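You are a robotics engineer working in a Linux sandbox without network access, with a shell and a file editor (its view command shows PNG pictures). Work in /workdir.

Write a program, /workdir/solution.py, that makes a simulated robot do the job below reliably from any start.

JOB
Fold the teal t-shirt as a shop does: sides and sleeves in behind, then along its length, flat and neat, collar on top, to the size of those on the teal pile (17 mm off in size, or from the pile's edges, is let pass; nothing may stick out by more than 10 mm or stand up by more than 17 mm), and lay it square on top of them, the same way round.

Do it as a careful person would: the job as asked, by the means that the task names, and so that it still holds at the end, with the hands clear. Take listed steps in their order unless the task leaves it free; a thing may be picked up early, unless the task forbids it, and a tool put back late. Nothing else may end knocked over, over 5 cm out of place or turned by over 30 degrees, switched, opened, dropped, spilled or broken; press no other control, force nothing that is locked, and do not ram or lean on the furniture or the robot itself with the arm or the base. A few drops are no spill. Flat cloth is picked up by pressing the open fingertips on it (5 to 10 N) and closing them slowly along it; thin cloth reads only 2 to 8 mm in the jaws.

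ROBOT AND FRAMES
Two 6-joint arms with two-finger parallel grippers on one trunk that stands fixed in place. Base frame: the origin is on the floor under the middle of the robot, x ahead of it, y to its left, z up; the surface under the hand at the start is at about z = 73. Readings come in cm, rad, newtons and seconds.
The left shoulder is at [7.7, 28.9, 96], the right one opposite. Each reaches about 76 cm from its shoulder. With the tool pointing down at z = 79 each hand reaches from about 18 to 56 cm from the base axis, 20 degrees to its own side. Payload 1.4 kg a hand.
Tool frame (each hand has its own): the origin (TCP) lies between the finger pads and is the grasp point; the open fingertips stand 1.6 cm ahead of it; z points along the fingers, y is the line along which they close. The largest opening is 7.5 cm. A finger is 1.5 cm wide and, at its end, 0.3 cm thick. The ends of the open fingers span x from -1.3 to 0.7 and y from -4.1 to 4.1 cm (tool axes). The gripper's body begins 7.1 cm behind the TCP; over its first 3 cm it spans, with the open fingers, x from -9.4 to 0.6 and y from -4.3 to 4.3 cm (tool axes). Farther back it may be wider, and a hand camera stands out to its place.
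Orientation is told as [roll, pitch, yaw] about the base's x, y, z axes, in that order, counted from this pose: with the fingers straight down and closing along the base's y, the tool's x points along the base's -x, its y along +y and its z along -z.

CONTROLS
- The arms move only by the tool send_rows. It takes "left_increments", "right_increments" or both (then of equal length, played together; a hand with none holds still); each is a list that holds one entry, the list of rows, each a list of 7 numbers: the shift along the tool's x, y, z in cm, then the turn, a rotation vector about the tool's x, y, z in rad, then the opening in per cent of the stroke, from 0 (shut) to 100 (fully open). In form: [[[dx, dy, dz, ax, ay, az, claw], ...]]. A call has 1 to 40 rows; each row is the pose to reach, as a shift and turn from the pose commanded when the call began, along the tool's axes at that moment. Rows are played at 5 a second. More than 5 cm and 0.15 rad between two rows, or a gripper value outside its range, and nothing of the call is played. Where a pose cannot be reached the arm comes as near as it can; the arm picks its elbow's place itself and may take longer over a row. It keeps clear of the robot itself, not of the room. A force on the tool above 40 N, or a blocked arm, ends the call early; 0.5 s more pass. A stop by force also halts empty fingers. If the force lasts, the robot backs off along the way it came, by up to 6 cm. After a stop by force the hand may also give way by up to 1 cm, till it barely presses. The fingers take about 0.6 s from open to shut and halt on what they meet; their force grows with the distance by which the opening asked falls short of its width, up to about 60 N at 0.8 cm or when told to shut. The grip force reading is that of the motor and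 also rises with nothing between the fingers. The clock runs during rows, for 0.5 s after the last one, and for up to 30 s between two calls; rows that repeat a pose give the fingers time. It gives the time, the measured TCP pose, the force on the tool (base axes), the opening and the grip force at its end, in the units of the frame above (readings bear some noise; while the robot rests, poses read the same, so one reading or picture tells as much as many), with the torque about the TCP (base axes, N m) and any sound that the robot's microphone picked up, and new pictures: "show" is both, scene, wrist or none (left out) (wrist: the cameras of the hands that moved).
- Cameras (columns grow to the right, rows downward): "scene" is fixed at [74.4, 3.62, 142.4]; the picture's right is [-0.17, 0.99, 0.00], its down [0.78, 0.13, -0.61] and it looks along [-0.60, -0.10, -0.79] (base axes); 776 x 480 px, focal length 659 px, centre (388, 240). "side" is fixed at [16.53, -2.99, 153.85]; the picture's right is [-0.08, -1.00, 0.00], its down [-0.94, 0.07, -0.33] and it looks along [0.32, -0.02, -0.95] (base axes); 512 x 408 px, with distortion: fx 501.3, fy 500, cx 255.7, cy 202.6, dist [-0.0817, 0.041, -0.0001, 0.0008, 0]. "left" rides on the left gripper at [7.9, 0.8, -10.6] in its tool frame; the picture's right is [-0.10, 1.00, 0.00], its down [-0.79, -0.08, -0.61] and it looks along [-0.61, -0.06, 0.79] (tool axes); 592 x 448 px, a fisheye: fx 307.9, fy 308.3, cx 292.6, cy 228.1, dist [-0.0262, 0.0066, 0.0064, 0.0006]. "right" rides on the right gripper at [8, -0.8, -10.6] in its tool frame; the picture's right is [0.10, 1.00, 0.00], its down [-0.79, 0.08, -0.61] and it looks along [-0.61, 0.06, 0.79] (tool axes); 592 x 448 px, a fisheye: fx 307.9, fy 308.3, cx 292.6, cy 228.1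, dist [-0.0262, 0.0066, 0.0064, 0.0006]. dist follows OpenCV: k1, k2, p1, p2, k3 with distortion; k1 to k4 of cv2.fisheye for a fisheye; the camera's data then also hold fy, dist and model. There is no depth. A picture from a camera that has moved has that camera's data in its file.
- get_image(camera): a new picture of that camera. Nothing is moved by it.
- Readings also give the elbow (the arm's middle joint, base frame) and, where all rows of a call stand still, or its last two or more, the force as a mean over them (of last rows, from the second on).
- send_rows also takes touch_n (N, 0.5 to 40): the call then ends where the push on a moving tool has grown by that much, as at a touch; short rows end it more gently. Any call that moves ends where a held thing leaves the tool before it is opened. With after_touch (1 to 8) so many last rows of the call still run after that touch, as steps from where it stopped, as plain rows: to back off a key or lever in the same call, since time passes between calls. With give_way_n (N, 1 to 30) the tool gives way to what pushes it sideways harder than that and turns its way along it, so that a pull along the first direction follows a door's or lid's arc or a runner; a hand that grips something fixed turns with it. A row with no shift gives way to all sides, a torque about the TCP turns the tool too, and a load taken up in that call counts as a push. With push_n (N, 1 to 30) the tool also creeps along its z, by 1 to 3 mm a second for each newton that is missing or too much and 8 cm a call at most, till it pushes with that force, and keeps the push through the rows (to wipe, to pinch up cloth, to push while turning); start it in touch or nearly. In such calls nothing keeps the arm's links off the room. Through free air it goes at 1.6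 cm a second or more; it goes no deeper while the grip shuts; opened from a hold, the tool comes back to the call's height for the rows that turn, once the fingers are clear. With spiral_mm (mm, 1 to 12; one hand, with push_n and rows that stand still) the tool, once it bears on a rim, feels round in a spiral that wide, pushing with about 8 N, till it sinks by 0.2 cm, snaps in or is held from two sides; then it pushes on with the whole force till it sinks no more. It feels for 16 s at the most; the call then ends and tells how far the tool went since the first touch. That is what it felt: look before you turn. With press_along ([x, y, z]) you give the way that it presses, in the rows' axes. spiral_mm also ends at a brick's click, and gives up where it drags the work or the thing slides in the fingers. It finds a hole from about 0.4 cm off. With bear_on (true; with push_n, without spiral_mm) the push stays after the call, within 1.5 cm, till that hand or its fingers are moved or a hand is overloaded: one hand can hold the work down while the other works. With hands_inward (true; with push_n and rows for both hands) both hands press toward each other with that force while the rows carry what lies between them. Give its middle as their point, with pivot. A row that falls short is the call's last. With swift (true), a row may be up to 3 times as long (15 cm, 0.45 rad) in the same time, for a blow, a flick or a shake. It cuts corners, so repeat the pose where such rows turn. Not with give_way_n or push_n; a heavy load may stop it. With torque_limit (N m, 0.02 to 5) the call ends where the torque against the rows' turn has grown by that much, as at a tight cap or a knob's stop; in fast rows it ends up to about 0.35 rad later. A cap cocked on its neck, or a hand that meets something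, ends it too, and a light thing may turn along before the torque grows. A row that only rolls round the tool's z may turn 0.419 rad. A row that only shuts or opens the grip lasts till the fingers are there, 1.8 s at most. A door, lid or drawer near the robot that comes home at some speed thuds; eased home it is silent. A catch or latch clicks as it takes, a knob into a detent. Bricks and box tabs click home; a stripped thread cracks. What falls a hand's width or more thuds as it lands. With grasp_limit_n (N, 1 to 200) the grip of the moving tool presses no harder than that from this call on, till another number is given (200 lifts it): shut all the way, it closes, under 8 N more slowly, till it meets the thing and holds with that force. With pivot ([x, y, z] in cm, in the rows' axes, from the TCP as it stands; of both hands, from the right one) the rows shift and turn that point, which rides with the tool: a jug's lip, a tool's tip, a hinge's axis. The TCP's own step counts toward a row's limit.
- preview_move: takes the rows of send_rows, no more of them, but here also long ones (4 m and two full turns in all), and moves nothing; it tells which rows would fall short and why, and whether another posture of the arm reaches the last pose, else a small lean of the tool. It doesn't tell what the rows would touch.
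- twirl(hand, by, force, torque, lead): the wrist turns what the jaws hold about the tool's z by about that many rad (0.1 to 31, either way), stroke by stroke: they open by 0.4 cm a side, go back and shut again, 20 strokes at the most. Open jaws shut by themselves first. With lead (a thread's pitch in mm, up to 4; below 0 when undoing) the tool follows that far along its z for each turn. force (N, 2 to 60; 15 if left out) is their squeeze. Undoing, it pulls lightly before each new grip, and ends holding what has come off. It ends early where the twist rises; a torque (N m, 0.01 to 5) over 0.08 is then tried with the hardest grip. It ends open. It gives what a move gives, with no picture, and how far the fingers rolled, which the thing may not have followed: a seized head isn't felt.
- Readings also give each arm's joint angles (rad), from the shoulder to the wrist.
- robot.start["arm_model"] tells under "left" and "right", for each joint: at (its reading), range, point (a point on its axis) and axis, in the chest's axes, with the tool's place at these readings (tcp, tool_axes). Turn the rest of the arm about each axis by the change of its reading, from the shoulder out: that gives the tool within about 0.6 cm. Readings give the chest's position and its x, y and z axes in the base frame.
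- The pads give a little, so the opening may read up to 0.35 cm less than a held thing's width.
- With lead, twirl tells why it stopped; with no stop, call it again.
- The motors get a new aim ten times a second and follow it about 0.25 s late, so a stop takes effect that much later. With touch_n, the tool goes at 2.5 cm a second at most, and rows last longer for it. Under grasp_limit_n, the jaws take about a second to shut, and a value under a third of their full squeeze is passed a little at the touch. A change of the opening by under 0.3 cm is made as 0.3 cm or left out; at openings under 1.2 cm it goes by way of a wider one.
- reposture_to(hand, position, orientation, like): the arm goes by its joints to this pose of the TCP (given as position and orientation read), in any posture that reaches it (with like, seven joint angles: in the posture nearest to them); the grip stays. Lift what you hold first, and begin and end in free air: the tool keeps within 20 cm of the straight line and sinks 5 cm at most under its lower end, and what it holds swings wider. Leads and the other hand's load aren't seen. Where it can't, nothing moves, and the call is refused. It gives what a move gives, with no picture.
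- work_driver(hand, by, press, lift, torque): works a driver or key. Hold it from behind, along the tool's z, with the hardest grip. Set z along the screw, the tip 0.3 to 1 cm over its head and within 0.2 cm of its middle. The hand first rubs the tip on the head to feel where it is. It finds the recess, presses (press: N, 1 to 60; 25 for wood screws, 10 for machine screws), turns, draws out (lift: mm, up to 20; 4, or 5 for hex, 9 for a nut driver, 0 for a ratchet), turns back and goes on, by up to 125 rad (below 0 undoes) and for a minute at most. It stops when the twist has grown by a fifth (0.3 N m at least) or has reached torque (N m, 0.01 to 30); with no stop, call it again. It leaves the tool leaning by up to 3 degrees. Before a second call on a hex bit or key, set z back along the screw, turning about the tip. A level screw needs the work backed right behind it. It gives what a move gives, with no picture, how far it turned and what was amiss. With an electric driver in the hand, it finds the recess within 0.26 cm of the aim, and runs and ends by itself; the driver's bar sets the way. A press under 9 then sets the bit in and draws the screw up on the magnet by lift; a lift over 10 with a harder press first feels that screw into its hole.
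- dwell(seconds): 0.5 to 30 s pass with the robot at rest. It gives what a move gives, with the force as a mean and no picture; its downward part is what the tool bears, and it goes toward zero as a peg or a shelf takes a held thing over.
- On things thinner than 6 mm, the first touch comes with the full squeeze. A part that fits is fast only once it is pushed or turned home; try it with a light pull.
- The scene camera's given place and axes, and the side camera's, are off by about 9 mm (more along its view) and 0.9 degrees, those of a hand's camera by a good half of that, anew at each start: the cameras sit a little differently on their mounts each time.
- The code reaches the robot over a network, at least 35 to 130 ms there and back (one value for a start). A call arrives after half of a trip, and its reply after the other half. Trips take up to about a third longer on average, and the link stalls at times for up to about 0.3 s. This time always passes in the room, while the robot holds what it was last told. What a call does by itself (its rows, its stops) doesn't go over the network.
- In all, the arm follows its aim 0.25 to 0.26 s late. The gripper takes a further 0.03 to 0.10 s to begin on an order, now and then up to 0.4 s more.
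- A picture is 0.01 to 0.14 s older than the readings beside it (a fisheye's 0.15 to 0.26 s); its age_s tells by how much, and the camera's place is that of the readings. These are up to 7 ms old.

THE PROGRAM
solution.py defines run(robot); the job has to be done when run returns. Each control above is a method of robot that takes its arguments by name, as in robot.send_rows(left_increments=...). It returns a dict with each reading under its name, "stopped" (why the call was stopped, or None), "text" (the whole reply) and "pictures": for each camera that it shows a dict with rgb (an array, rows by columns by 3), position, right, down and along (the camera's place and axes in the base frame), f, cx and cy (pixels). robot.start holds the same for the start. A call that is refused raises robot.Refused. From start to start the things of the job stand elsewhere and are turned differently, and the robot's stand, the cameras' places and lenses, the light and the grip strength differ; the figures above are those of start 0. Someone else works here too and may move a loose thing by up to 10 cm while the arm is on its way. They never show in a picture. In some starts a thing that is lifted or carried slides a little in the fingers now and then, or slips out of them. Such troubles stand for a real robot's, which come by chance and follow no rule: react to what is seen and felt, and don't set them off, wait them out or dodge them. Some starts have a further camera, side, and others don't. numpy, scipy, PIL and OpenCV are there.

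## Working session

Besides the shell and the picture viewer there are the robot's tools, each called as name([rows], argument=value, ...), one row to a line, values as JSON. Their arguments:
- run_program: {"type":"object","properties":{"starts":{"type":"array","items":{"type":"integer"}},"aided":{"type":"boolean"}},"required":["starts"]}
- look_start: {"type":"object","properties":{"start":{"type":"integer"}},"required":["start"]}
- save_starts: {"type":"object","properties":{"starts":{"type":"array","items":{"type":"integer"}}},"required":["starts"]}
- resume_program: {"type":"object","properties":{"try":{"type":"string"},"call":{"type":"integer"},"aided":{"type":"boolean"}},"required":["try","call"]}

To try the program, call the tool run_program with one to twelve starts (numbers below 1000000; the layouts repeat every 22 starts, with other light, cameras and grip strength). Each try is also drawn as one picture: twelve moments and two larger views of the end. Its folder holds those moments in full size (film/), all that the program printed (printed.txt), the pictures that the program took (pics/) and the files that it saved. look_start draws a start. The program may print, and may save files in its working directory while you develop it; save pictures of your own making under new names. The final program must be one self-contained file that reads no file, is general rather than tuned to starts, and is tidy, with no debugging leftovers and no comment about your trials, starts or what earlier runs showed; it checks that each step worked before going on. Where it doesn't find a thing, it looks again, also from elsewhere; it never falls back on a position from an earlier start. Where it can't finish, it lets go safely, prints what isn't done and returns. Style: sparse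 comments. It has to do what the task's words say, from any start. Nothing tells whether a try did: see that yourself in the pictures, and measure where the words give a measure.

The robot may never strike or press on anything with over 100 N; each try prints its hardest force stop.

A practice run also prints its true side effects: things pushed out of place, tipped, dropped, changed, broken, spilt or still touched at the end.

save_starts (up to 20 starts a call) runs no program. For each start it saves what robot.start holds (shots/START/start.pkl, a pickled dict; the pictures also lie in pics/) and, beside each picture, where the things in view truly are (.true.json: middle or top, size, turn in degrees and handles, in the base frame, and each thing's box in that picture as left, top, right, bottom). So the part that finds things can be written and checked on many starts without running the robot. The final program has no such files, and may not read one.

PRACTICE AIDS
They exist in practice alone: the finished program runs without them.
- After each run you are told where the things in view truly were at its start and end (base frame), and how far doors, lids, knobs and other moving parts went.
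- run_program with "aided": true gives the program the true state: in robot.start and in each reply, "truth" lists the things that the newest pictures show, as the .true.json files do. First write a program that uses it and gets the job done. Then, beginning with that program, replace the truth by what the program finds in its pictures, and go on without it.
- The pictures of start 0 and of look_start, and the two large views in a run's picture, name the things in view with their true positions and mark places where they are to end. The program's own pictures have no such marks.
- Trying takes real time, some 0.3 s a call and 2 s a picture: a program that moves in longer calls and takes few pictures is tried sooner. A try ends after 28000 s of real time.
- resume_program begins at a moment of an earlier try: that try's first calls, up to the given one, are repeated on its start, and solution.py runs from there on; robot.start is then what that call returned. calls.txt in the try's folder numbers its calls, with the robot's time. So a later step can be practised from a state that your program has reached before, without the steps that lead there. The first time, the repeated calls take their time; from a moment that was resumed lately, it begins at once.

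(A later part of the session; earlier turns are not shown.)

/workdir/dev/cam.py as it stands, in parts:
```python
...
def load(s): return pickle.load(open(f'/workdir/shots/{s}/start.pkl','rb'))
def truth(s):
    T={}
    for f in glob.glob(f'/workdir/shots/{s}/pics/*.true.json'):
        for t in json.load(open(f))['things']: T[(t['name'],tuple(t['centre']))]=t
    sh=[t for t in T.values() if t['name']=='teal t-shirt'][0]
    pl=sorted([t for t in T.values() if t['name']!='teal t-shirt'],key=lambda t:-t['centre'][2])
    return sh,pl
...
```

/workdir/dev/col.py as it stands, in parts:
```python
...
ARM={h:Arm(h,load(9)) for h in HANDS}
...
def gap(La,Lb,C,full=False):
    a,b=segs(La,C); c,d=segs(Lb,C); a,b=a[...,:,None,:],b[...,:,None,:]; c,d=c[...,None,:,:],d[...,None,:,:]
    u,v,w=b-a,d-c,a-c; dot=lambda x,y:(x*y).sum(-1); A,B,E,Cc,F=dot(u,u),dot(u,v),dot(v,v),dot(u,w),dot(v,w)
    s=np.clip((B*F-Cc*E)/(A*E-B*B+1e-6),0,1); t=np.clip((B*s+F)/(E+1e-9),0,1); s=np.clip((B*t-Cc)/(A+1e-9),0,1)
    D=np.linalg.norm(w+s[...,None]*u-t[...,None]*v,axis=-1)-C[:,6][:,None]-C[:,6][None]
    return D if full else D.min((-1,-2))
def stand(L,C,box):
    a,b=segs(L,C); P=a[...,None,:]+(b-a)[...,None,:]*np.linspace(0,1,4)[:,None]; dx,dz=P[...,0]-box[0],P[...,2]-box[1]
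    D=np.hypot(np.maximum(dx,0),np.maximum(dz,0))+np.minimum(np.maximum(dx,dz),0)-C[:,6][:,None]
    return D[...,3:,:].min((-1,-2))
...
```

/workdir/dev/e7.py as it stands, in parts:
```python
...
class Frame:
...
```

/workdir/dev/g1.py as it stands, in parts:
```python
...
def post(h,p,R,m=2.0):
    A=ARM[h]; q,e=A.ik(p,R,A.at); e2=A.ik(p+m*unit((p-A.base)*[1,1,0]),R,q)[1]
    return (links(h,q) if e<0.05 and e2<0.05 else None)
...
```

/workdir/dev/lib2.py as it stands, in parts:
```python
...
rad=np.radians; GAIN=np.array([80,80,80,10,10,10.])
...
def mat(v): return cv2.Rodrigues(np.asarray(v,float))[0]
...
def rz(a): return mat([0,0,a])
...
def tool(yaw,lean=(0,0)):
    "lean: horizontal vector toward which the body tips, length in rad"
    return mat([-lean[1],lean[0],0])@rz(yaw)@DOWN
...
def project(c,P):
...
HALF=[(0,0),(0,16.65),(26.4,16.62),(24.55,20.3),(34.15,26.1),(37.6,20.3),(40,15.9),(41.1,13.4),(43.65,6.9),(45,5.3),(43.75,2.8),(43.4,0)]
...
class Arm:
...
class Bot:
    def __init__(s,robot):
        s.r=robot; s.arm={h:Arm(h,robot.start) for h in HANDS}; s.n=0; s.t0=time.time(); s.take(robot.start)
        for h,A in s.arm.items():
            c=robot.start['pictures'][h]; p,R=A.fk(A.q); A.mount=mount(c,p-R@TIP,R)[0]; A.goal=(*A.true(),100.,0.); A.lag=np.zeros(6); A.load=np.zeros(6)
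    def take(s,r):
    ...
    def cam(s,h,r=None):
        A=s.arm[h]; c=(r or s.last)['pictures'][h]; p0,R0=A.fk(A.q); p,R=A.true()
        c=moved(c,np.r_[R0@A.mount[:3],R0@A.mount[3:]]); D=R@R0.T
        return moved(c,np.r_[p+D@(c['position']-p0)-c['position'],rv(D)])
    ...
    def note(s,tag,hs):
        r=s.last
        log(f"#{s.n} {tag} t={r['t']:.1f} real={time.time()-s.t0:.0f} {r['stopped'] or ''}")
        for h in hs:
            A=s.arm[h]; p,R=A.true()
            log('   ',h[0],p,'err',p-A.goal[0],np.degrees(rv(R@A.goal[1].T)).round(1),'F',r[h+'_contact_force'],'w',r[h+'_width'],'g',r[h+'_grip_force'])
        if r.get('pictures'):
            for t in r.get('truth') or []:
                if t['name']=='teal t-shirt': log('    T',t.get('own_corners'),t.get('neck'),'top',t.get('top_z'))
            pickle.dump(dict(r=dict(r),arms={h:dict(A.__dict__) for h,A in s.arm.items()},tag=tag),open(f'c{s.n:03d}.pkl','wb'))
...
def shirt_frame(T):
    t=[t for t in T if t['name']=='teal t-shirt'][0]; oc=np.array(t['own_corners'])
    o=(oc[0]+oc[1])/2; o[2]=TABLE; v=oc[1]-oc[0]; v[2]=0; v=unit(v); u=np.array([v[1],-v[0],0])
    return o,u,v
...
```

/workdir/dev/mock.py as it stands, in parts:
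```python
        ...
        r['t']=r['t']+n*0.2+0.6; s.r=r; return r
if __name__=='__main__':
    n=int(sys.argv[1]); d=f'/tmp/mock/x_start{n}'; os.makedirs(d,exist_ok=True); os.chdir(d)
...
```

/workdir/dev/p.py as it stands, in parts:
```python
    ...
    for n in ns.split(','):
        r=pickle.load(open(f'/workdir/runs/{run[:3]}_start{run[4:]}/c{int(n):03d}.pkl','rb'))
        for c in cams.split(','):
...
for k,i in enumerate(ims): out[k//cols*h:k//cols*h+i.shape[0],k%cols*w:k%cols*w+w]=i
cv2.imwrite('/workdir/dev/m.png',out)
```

```bash
cd /workdir; cat > dev/g2.py <<'E'
import sys; sys.path.insert(0,'/workdir/dev')
from g1 import *
np.set_printoptions(precision=0,suppress=True,linewidth=200)
def hem(S,t,uh,pinch=False):
    p=S(uh,14.8,0) if pinch else S(uh,9.7+4*np.cos(t),1.5+3.5*np.sin(t)); o=[]
    for f in (-16,-8,0,8,16):
        for r in ((0,) if pinch else (0,15,30,45,55)):
            for tw in (0,):
                L=post('right',p,S.tool(f,-r,tw))
                if L is not None and stand(L,C,BOX)>1: o.append(L)
    return o
def slv(S,t,us,vs,pinch=False):
    p=S(us,vs,0) if pinch else S(us,9.7+(vs-1.5-9.7)*np.cos(t),1.5+9*np.sin(t)); o=[]
    for f in (0,-12,-24,-36,-46):
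        for r in ((0,) if pinch else (0,15,30,45)):
            L=post('left',p,S.tool(f,r))
            if L is not None: o.append(L)
    return o
T=np.linspace(0,np.pi,5)
for x in (24,28):
  for psi,y in ((0,0),(0,-5),(7,-3),(7,0)):
    S=Frame(x,y,rad(psi)); H=[hem(S,0,3,True)]+[hem(S,t,3) for t in T]; V=[slv(S,0,32,22.5,True)]+[slv(S,t,32,22.5) for t in T]
    M=np.array([[gap(np.array(v)[:,None],np.array(h)[None],C).max() if h and v else -99 for v in V] for h in H]); print(x,y,psi,'rows hem phase, cols sleeve phase'); print(M)
E
python3 dev/g2.py
```

```text
24 0 0 rows hem phase, cols sleeve phase
[[-99. -99. -99. -99. -99. -99.]
 [ 13.  19.  17.  12.   6.   6.]
 [ 14.  20.  17.  12.   7.   7.]
 [ 16.  23.  20.  13.   9.   9.]
 [ 19.  26.  22.  16.   9.   9.]
 [ 20.  26.  23.  18.  11.   8.]]
24 -5 0 rows hem phase, cols sleeve phase
[[ 4. 10.  5.  3.  4.  0.]
 [13. 19. 17. 12.  6.  5.]
 [14. 20. 17. 12.  7.  5.]
 [16. 23. 20. 13.  9.  8.]
 [19. 26. 22. 16.  9.  8.]
 [20. 26. 23. 18. 11.  6.]]
24 -3 7 rows hem phase, cols sleeve phase
[[ 4. 10.  7.  5.  6.  3.]
 [13. 21. 19. 15.  6.  6.]
 [14. 22. 20. 14.  9.  8.]
 [17. 25. 23. 17. 10. 10.]
 [20. 28. 24. 19. 11.  9.]
 [21. 27. 24. 20. 12.  9.]]
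24 0 7 rows hem phase, cols sleeve phase
[[-99. -99. -99. -99. -99. -99.]
 [ 13.  21.  19.  15.   6.   6.]
 [ 14.  22.  20.  14.   8.   8.]
 [ 17.  24.  23.  17.  10.  10.]
 [ 20.  27.  24.  19.  11.   9.]
 [ 21.  27.  24.  20.  12.   9.]]
28 0 0 rows hem phase, cols sleeve phase
[[ 6. 10.  9.  8.  5.  0.]
 [15. 21. 18. 12.  9.  8.]
 [16. 21. 19. 13.  9.  9.]
 [19. 23. 21. 15. 10. 10.]
 [21. 26. 23. 17. 11. 11.]
 [22. 27. 24. 18. 12. 11.]]
28 -5 0 rows hem phase, cols sleeve phase
[[ 7. 11. 10.  9.  5.  0.]
 [15. 21. 18. 12.  9.  7.]
 [16. 21. 19. 13.  9.  8.]
 [19. 23. 21. 15. 10.  9.]
 [21. 26. 23. 17. 11. 10.]
 [22. 27. 24. 18. 12. 10.]]
28 -3 7 rows hem phase, cols sleeve phase
[[ 7. 11.  9.  7.  6.  2.]
 [16. 22. 20. 15. 11.  8.]
 [17. 24. 20. 15. 11.  9.]
 [20. 26. 23. 17. 12. 10.]
 [22. 28. 25. 19. 13. 11.]
 [23. 29. 26. 20. 14. 11.]]
28 0 7 rows hem phase, cols sleeve phase
[[ 7. 11.  9.  7.  5.  2.]
 [16. 22. 20. 15. 11.  8.]
 [17. 23. 20. 15. 11.  9.]
 [20. 25. 23. 17. 12. 10.]
 [22. 28. 25. 19. 13. 11.]
 [23. 29. 26. 20. 14. 11.]]
```

```bash
cd /workdir; cat > dev/l1.py <<'E'
import sys; sys.path.insert(0,'/workdir/dev')
from cam import *; from lib2 import *
import matplotlib
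E
cat > dev/l1.py <<'E'
import sys; sys.path.insert(0,'/workdir/dev')
from cam import truth; from lib2 import *
im=np.full((4*330,6*300,3),255,np.uint8)
P=np.array(HALF+[(u,-v) for u,v in HALF[::-1]])
for s in range(22):
    t,p=truth(s); o,u,v=shirt_frame([t]); psi=np.degrees(np.arctan2(u[1],u[0])); c=np.array(p[0]['centre']); a=rad(p[0]['yaw']+90)
    px=lambda X:np.int32(np.c_[s%6*300+195-X[:,1]*2.6,s//6*330+300-X[:,0]*2.6])
    cv2.polylines(im,[px(o[:2]+P[:,:1]*u[:2]+P[:,1:]*v[:2])],True,(150,100,0),2); cv2.polylines(im,[px(P+[27,0])],True,(0,0,255),1)
    B=np.array([[-11.45,-9.45],[11.45,-9.45],[11.45,9.45],[-11.45,9.45]])@rz(a)[:2,:2].T+c[:2]; cv2.polylines(im,[px(B)],True,(0,150,0),2)
    cv2.polylines(im,[px(np.array([[16.2,-35],[16.2,70]]))],False,(0,0,0),1)
    cv2.putText(im,f'{s}: {o[0]:.0f},{o[1]:.0f},{psi:.0f}  P {c[0]:.0f},{c[1]:.0f},{np.degrees(a):.0f}',(s%6*300+20,s//6*330+290),0,0.5,(0,0,0),1)
cv2.imwrite('dev/m.png',im)
E
python3 dev/l1.py
```

```text
(no output)
```

View /workdir/dev/m.png

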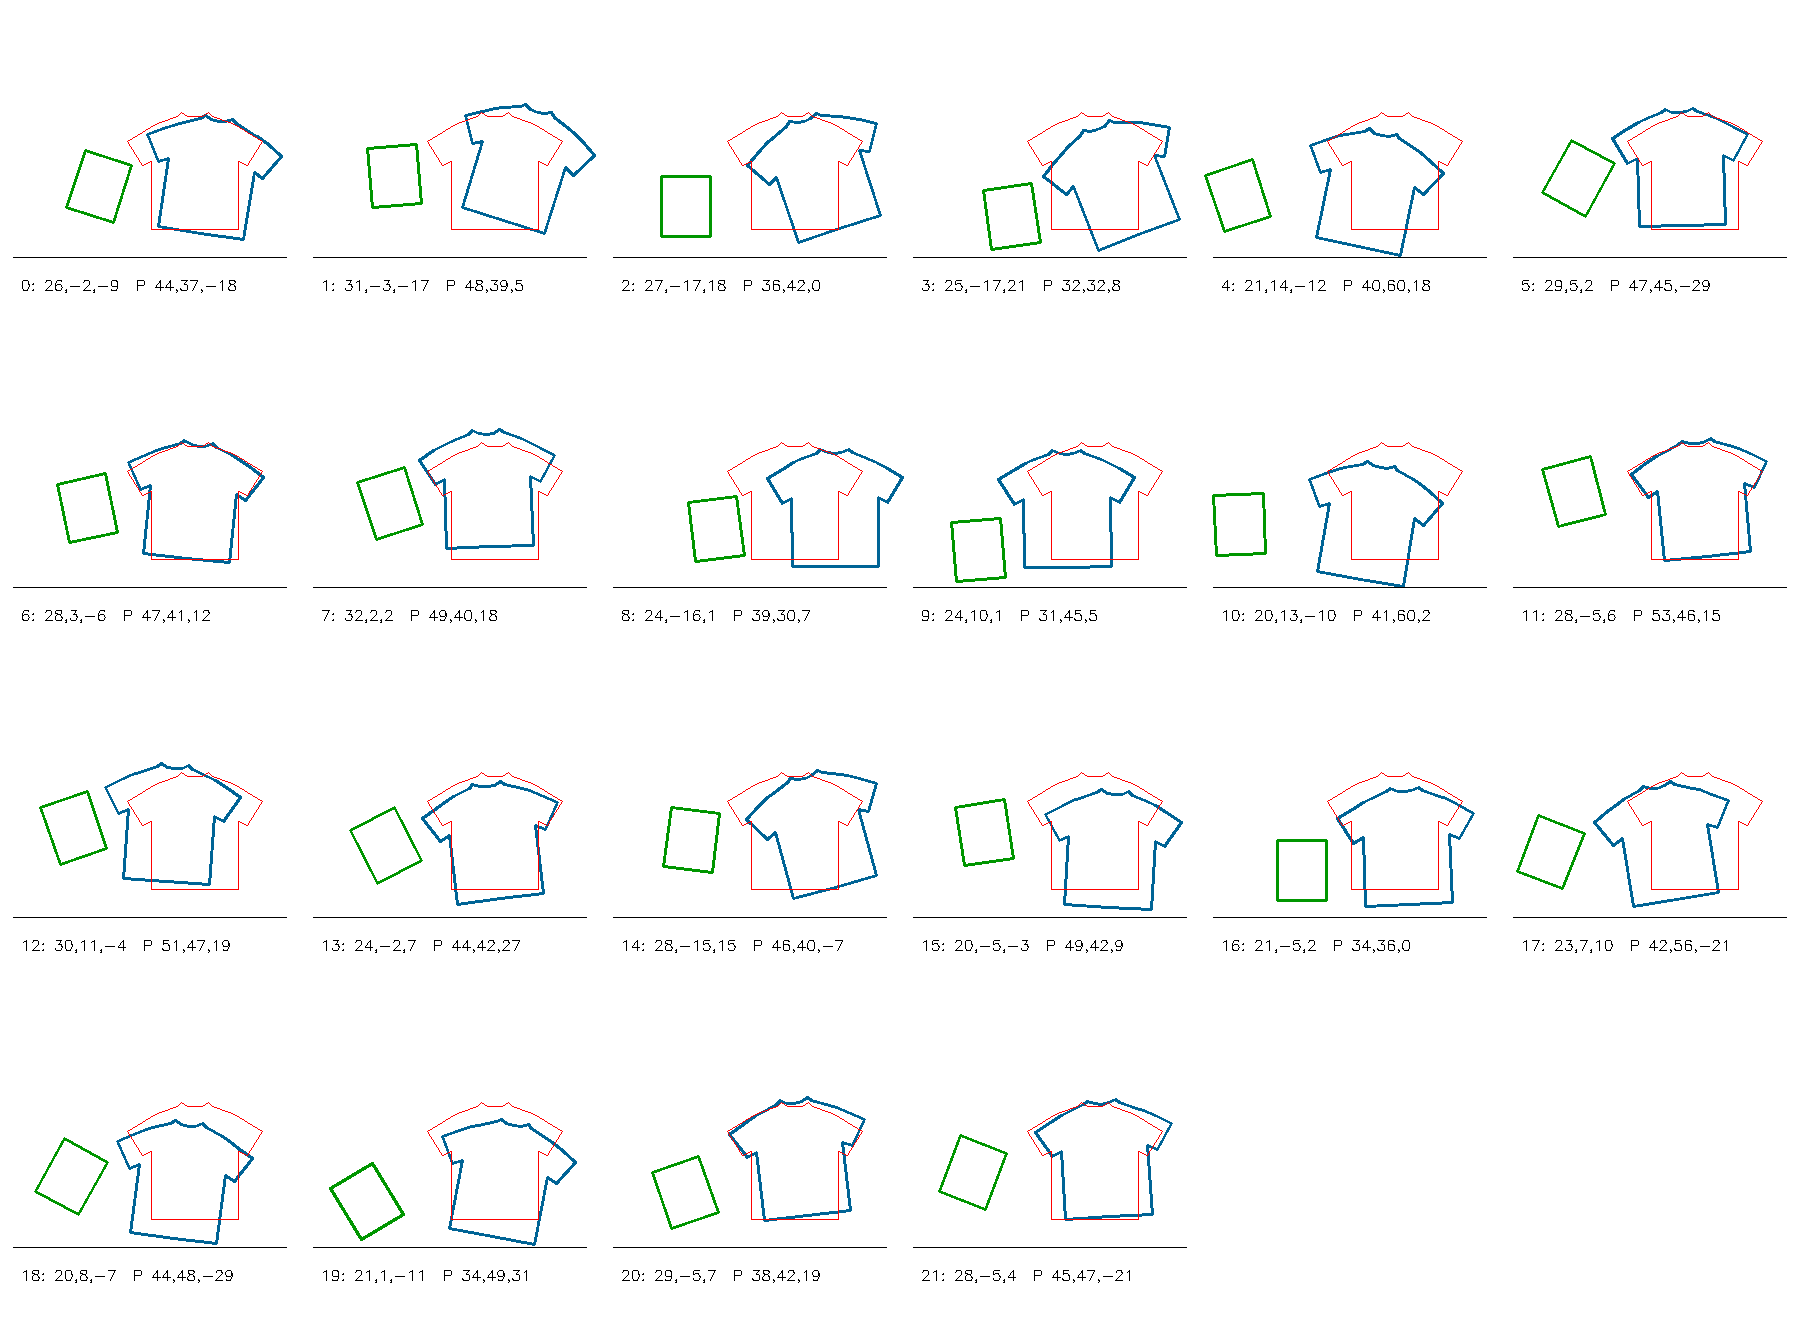

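```bash
cd /workdir; cat > dev/g3.py <<'E'
import sys; sys.path.insert(0,'/workdir/dev')
from g1 import *
def first(h,p,make,ts,m=2.):
    for t in ts:
        L=post(h,p,make(t),m)
        if L is not None: return t,L
    return None,None
for tw in (0,20,35):
  print('twist',tw)
  for x in (23,25,27,29):
    o=f' x {x}:'
    for y,psi in ((-3,0),(0,-4),(0,0),(0,4),(3,0),(3,-4)):
        S=Frame(x,y,rad(psi)); d=rz(rad(tw))@S.u
        t,L=first('right',S(3.5,14),lambda t:tool(S.yaw+rad(tw),-rad(t)*d),range(-9,46,3),1.5)
        t2,L2=first('left',S(32,22),lambda t:S.tool(-t),range(0,46,3))
        o+=f'  [{t},{t2} '+('far]' if L is None else f'g{gap(L,L2,C):.0f} s{stand(L,C,BOX):.1f}]')
    print(o)
print('length')
for x in (24,28,45,58,61,64):
  for yaw in (-90,90):
    o=f' x {x} yaw {yaw}:'
    for v in (5.5,6.5):
      for r in (20,28,36):
        z=12 if x==45 else 1; p=np.array([x,v,73.+z])
        t,L=first('left',p,lambda t:mat([0,-rad(t),0])@tool(rad(yaw),[0,rad(r)]),range(0,50,3),1.5)
        if L is None: o+=' far'; continue
        L2=post('right',p*[1,-1,1],mat([0,-rad(t),0])@tool(rad(-yaw),[0,-rad(r)]),1.)
        o+=f' [{t} g{gap(L,L2,C):.1f} s{stand(L,C,BOX):.0f}]' if L2 is not None else ' ?'
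    print(o)
print('transfer: back leans reachable')
A=ARM['left']
for p,yaw in (((45,0,74),-90),((45,10,100),-90),((42,25,102),0),((66,50,98),105),((64,40,98),108),((52,64,98),108),((56,36,98),61),((45,33,98),98),((45,46,98),95),((22,30.5,78),98),((21.5,44,78),95),((25.5,44,78),121),((44,44,78),105),((36,37,78),117)):
    ok=[t for t in range(-30,91,10) if post('left',np.array(p,float),tool(rad(yaw),-rad(t)*np.array([np.cos(rad(yaw-90)),np.sin(rad(yaw-90))])*(1 if yaw>0 else -1) if yaw else [-rad(t),0]),1.) is not None]
    print(p,yaw,ok)
E
python3 dev/g3.py
```

```text
twist 0
 x 23:  [-9,9 g3 s3.1]  [-3,12 g3 s2.2]  [-3,9 g4 s1.4]  [-3,3 g4 s0.7]  [9,6 g3 s-1.8]  [9,12 g3 s-0.9]
 x 25:  [-9,15 g3 s4.9]  [0,18 g4 s3.3]  [0,12 g3 s2.3]  [0,9 g4 s1.5]  [12,12 g3 s-0.5]  [15,15 g2 s-0.1]
 x 27:  [-3,18 g5 s5.1]  [6,21 g3 s3.8]  [6,18 g4 s2.8]  [6,12 g4 s1.9]  [18,15 g3 s0.4]  [18,21 g3 s1.3]
 x 29:  [0,24 g5 s6.3]  [12,24 g3 s4.5]  [9,21 g3 s4.2]  [9,18 g5 s3.3]  [21,21 g4 s1.9]  [24,24 g3 s2.3]
twist 20
 x 23:  [-6,9 g3 s2.8]  [3,12 g2 s1.1]  [3,9 g3 s0.4]  [3,3 g4 s-0.3]  [9,6 g2 s-1.0]  [9,12 g2 s-0.3]
 x 25:  [-3,15 g4 s3.8]  [6,18 g3 s2.4]  [6,12 g3 s1.6]  [3,9 g4 s1.6]  [12,12 g3 s0.4]  [12,15 g2 s1.1]
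 x 27:  [0,18 g3 s5.0]  [9,21 g3 s3.7]  [9,18 g4 s3.0]  [6,12 g4 s3.0]  [15,15 g3 s1.9]  [15,21 g3 s2.6]
 x 29:  [3,24 g4 s6.3]  [12,24 g3 s5.1]  [12,21 g4 s4.4]  [9,18 g4 s4.4]  [18,21 g4 s3.4]  [18,24 g3 s4.0]
twist 35
 x 23:  [-3,9 g2 s3.0]  [3,12 g2 s2.2]  [3,9 g3 s1.6]  [3,3 g3 s1.1]  [9,6 g2 s0.5]  [12,12 g3 s0.5]
 x 25:  [0,15 g3 s4.2]  [6,18 g3 s3.6]  [6,12 g3 s3.0]  [6,9 g4 s2.5]  [12,12 g3 s2.0]  [12,15 g2 s2.5]
 x 27:  [3,18 g3 s5.6]  [9,21 g3 s5.0]  [9,18 g4 s4.5]  [9,12 g4 s4.0]  [15,15 g3 s3.5]  [15,21 g3 s4.0]
 x 29:  [6,24 g4 s7.0]  [12,24 g3 s6.5]  [12,21 g4 s6.0]  [9,18 g4 s6.0]  [18,21 g4 s5.0]  [18,24 g3 s5.5]
length
 x 24 yaw -90: [0 g-2.3 s-0] [0 g2.9 s-0] [0 g5.9 s-0] [0 g-0.2 s-0] [0 g4.9 s-0] [0 g7.9 s-0]
 x 24 yaw 90: far far far far far far
 x 28 yaw -90: [0 g-1.5 s4] [0 g2.9 s4] [0 g5.9 s4] [0 g0.7 s4] [0 g4.9 s4] [0 g7.9 s4]
 x 28 yaw 90: far far far far far far
 x 45 yaw -90: [0 g-0.1 s23] [0 g2.9 s23] [0 g5.9 s23] [0 g1.9 s23] [0 g4.9 s23] [0 g7.9 s23]
 x 45 yaw 90: [0 g1.4 s21] [0 g5.9 s21] [0 g9.2 s21] [0 g3.4 s21] [0 g7.9 s21] [0 g11.2 s21]
 x 58 yaw -90: [12 g-0.1 s32] [6 g2.9 s33] [6 g5.9 s33] [9 g1.9 s32] [6 g4.9 s33] [3 g7.9 s33]
 x 58 yaw 90: [3 g1.4 s33] [3 g5.9 s34] [0 g9.2 s34] [3 g3.4 s33] [3 g7.9 s34] [0 g11.2 s34]
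 x 61 yaw -90: [18 g-0.1 s34] [15 g2.9 s34] [12 g5.9 s35] [18 g1.9 s34] [15 g4.9 s34] [12 g7.9 s35]
 x 61 yaw 90: [12 g1.4 s36] [12 g5.9 s36] [12 g9.2 s36] [12 g3.4 s36] [12 g7.9 s36] [9 g11.2 s36]
 x 64 yaw -90: [24 g-0.1 s36] [21 g2.9 s36] [18 g5.9 s37] [24 g1.9 s36] [21 g4.9 s36] [18 g7.9 s37]
 x 64 yaw 90: [21 g1.4 s38] [21 g5.9 s38] [21 g9.2 s38] [18 g3.4 s38] [18 g7.9 s38] [21 g11.2 s38]
transfer: back leans reachable
(45, 0, 74) -90 [0, 10, 20, 30, 40, 50, 60, 70, 80]
(45, 10, 100) -90 [20, 30, 40, 50, 60, 70, 80, 90]
(42, 25, 102) 0 [10, 20, 30, 40, 50, 60, 70, 80, 90]
(66, 50, 98) 105 [40, 50, 60, 70, 80, 90]
(64, 40, 98) 108 [30, 40, 50, 60, 70, 80, 90]
(52, 64, 98) 108 [40, 50, 60, 70, 80, 90]
(56, 36, 98) 61 [30, 40, 50, 60, 70, 80, 90]
(45, 33, 98) 98 [10, 20, 30, 40, 50, 60, 70, 80]
(45, 46, 98) 95 [10, 20, 30, 40, 50, 60, 70, 80, 90]
(22, 30.5, 78) 98 [-30, -20, -10, 0, 10, 80, 90]
(21.5, 44, 78) 95 [-30, -20, -10, 0, 10, 20, 30, 40, 50, 60, 70, 80]
(25.5, 44, 78) 121 [-30, -20, -10, 0, 10, 20, 30]
(44, 44, 78) 105 [-20, -10, 0, 10, 20, 30, 40, 50, 60]
(36, 37, 78) 117 [-30, -20, -10, 0, 10, 20, 30, 40]
```

```bash
cd /workdir; cat > dev/q.py <<'E'
import sys; sys.path.insert(0,'/workdir/dev')
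from lib2 import *
import lib2
from cam import load
def state(run,n):
    d=pickle.load(open(f'/workdir/runs/{run[:3]}_start{run[4:]}/c{int(n):03d}.pkl','rb')); b=Bot.__new__(Bot); b.arm={}
    for h in HANDS: b.arm[h]=Arm.__new__(Arm); b.arm[h].__dict__.update(d['arms'][h])
    b.last=d['r']; return b
def ortho(c,z,xr=(15,78),yr=(-32,32),k=9):
    X,Y=np.meshgrid(np.arange(xr[1],xr[0],-1/k),np.arange(yr[1],yr[0],-1/k),indexing='ij')
    q=project(c,np.dstack([X,Y,X*0+z])).astype(np.float32); im=cv2.remap(c['rgb'],q[...,0],q[...,1],cv2.INTER_CUBIC)[...,::-1]
    im=np.clip(im*(150/np.percentile(c['rgb'],90)),0,255).astype(np.uint8).copy()
    for x in range(0,100,5):
        for y in range(-50,90,5): cv2.circle(im,(int((yr[1]-y)*k),int((xr[1]-x)*k)),2 if x%10==0 and y%10==0 else 1,(0,255,255) if y else (0,0,255),-1)
    return im
if __name__=='__main__':
    cols=int(sys.argv[1]); k=int(sys.argv[2]); x0,x1,y0,y1=map(float,sys.argv[3].split(',')); ims=[]
    for a in sys.argv[4:]:
        run,ns,cams=a.split(':')
        for n in ns.split(','):
            b=state(run,n)
            for h in cams.split(','):
                h={'l':'left','r':'right','s':'scene','d':'side'}[h]
                if h not in b.last['pictures']: continue
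                c=b.cam(h) if h in HANDS else b.last['pictures'][h]; im=ortho(c,73.5,(x0,x1),(y0,y1),k)
                for t in b.last.get('truth') or []:
                    if t['name']=='teal t-shirt':
                        for p in t['own_corners']+[t['neck']]: cv2.circle(im,(int((y1-p[1])*k),int((x1-p[0])*k)),3,(255,0,255),1)
                cv2.putText(im,f'{run} #{n} {h}',(4,14),0,0.45,(0,255,255),1); ims.append(im)
    ims+=[ims[0]*0]*(-len(ims)%cols)
    cv2.imwrite('/workdir/dev/m.png',np.vstack([np.hstack(ims[i:i+cols]) for i in range(0,len(ims),cols)]))
E
python3 dev/q.py 3 10 18,76,-32,22 009_153:10:l,r,s
```

```text
(no output)
```

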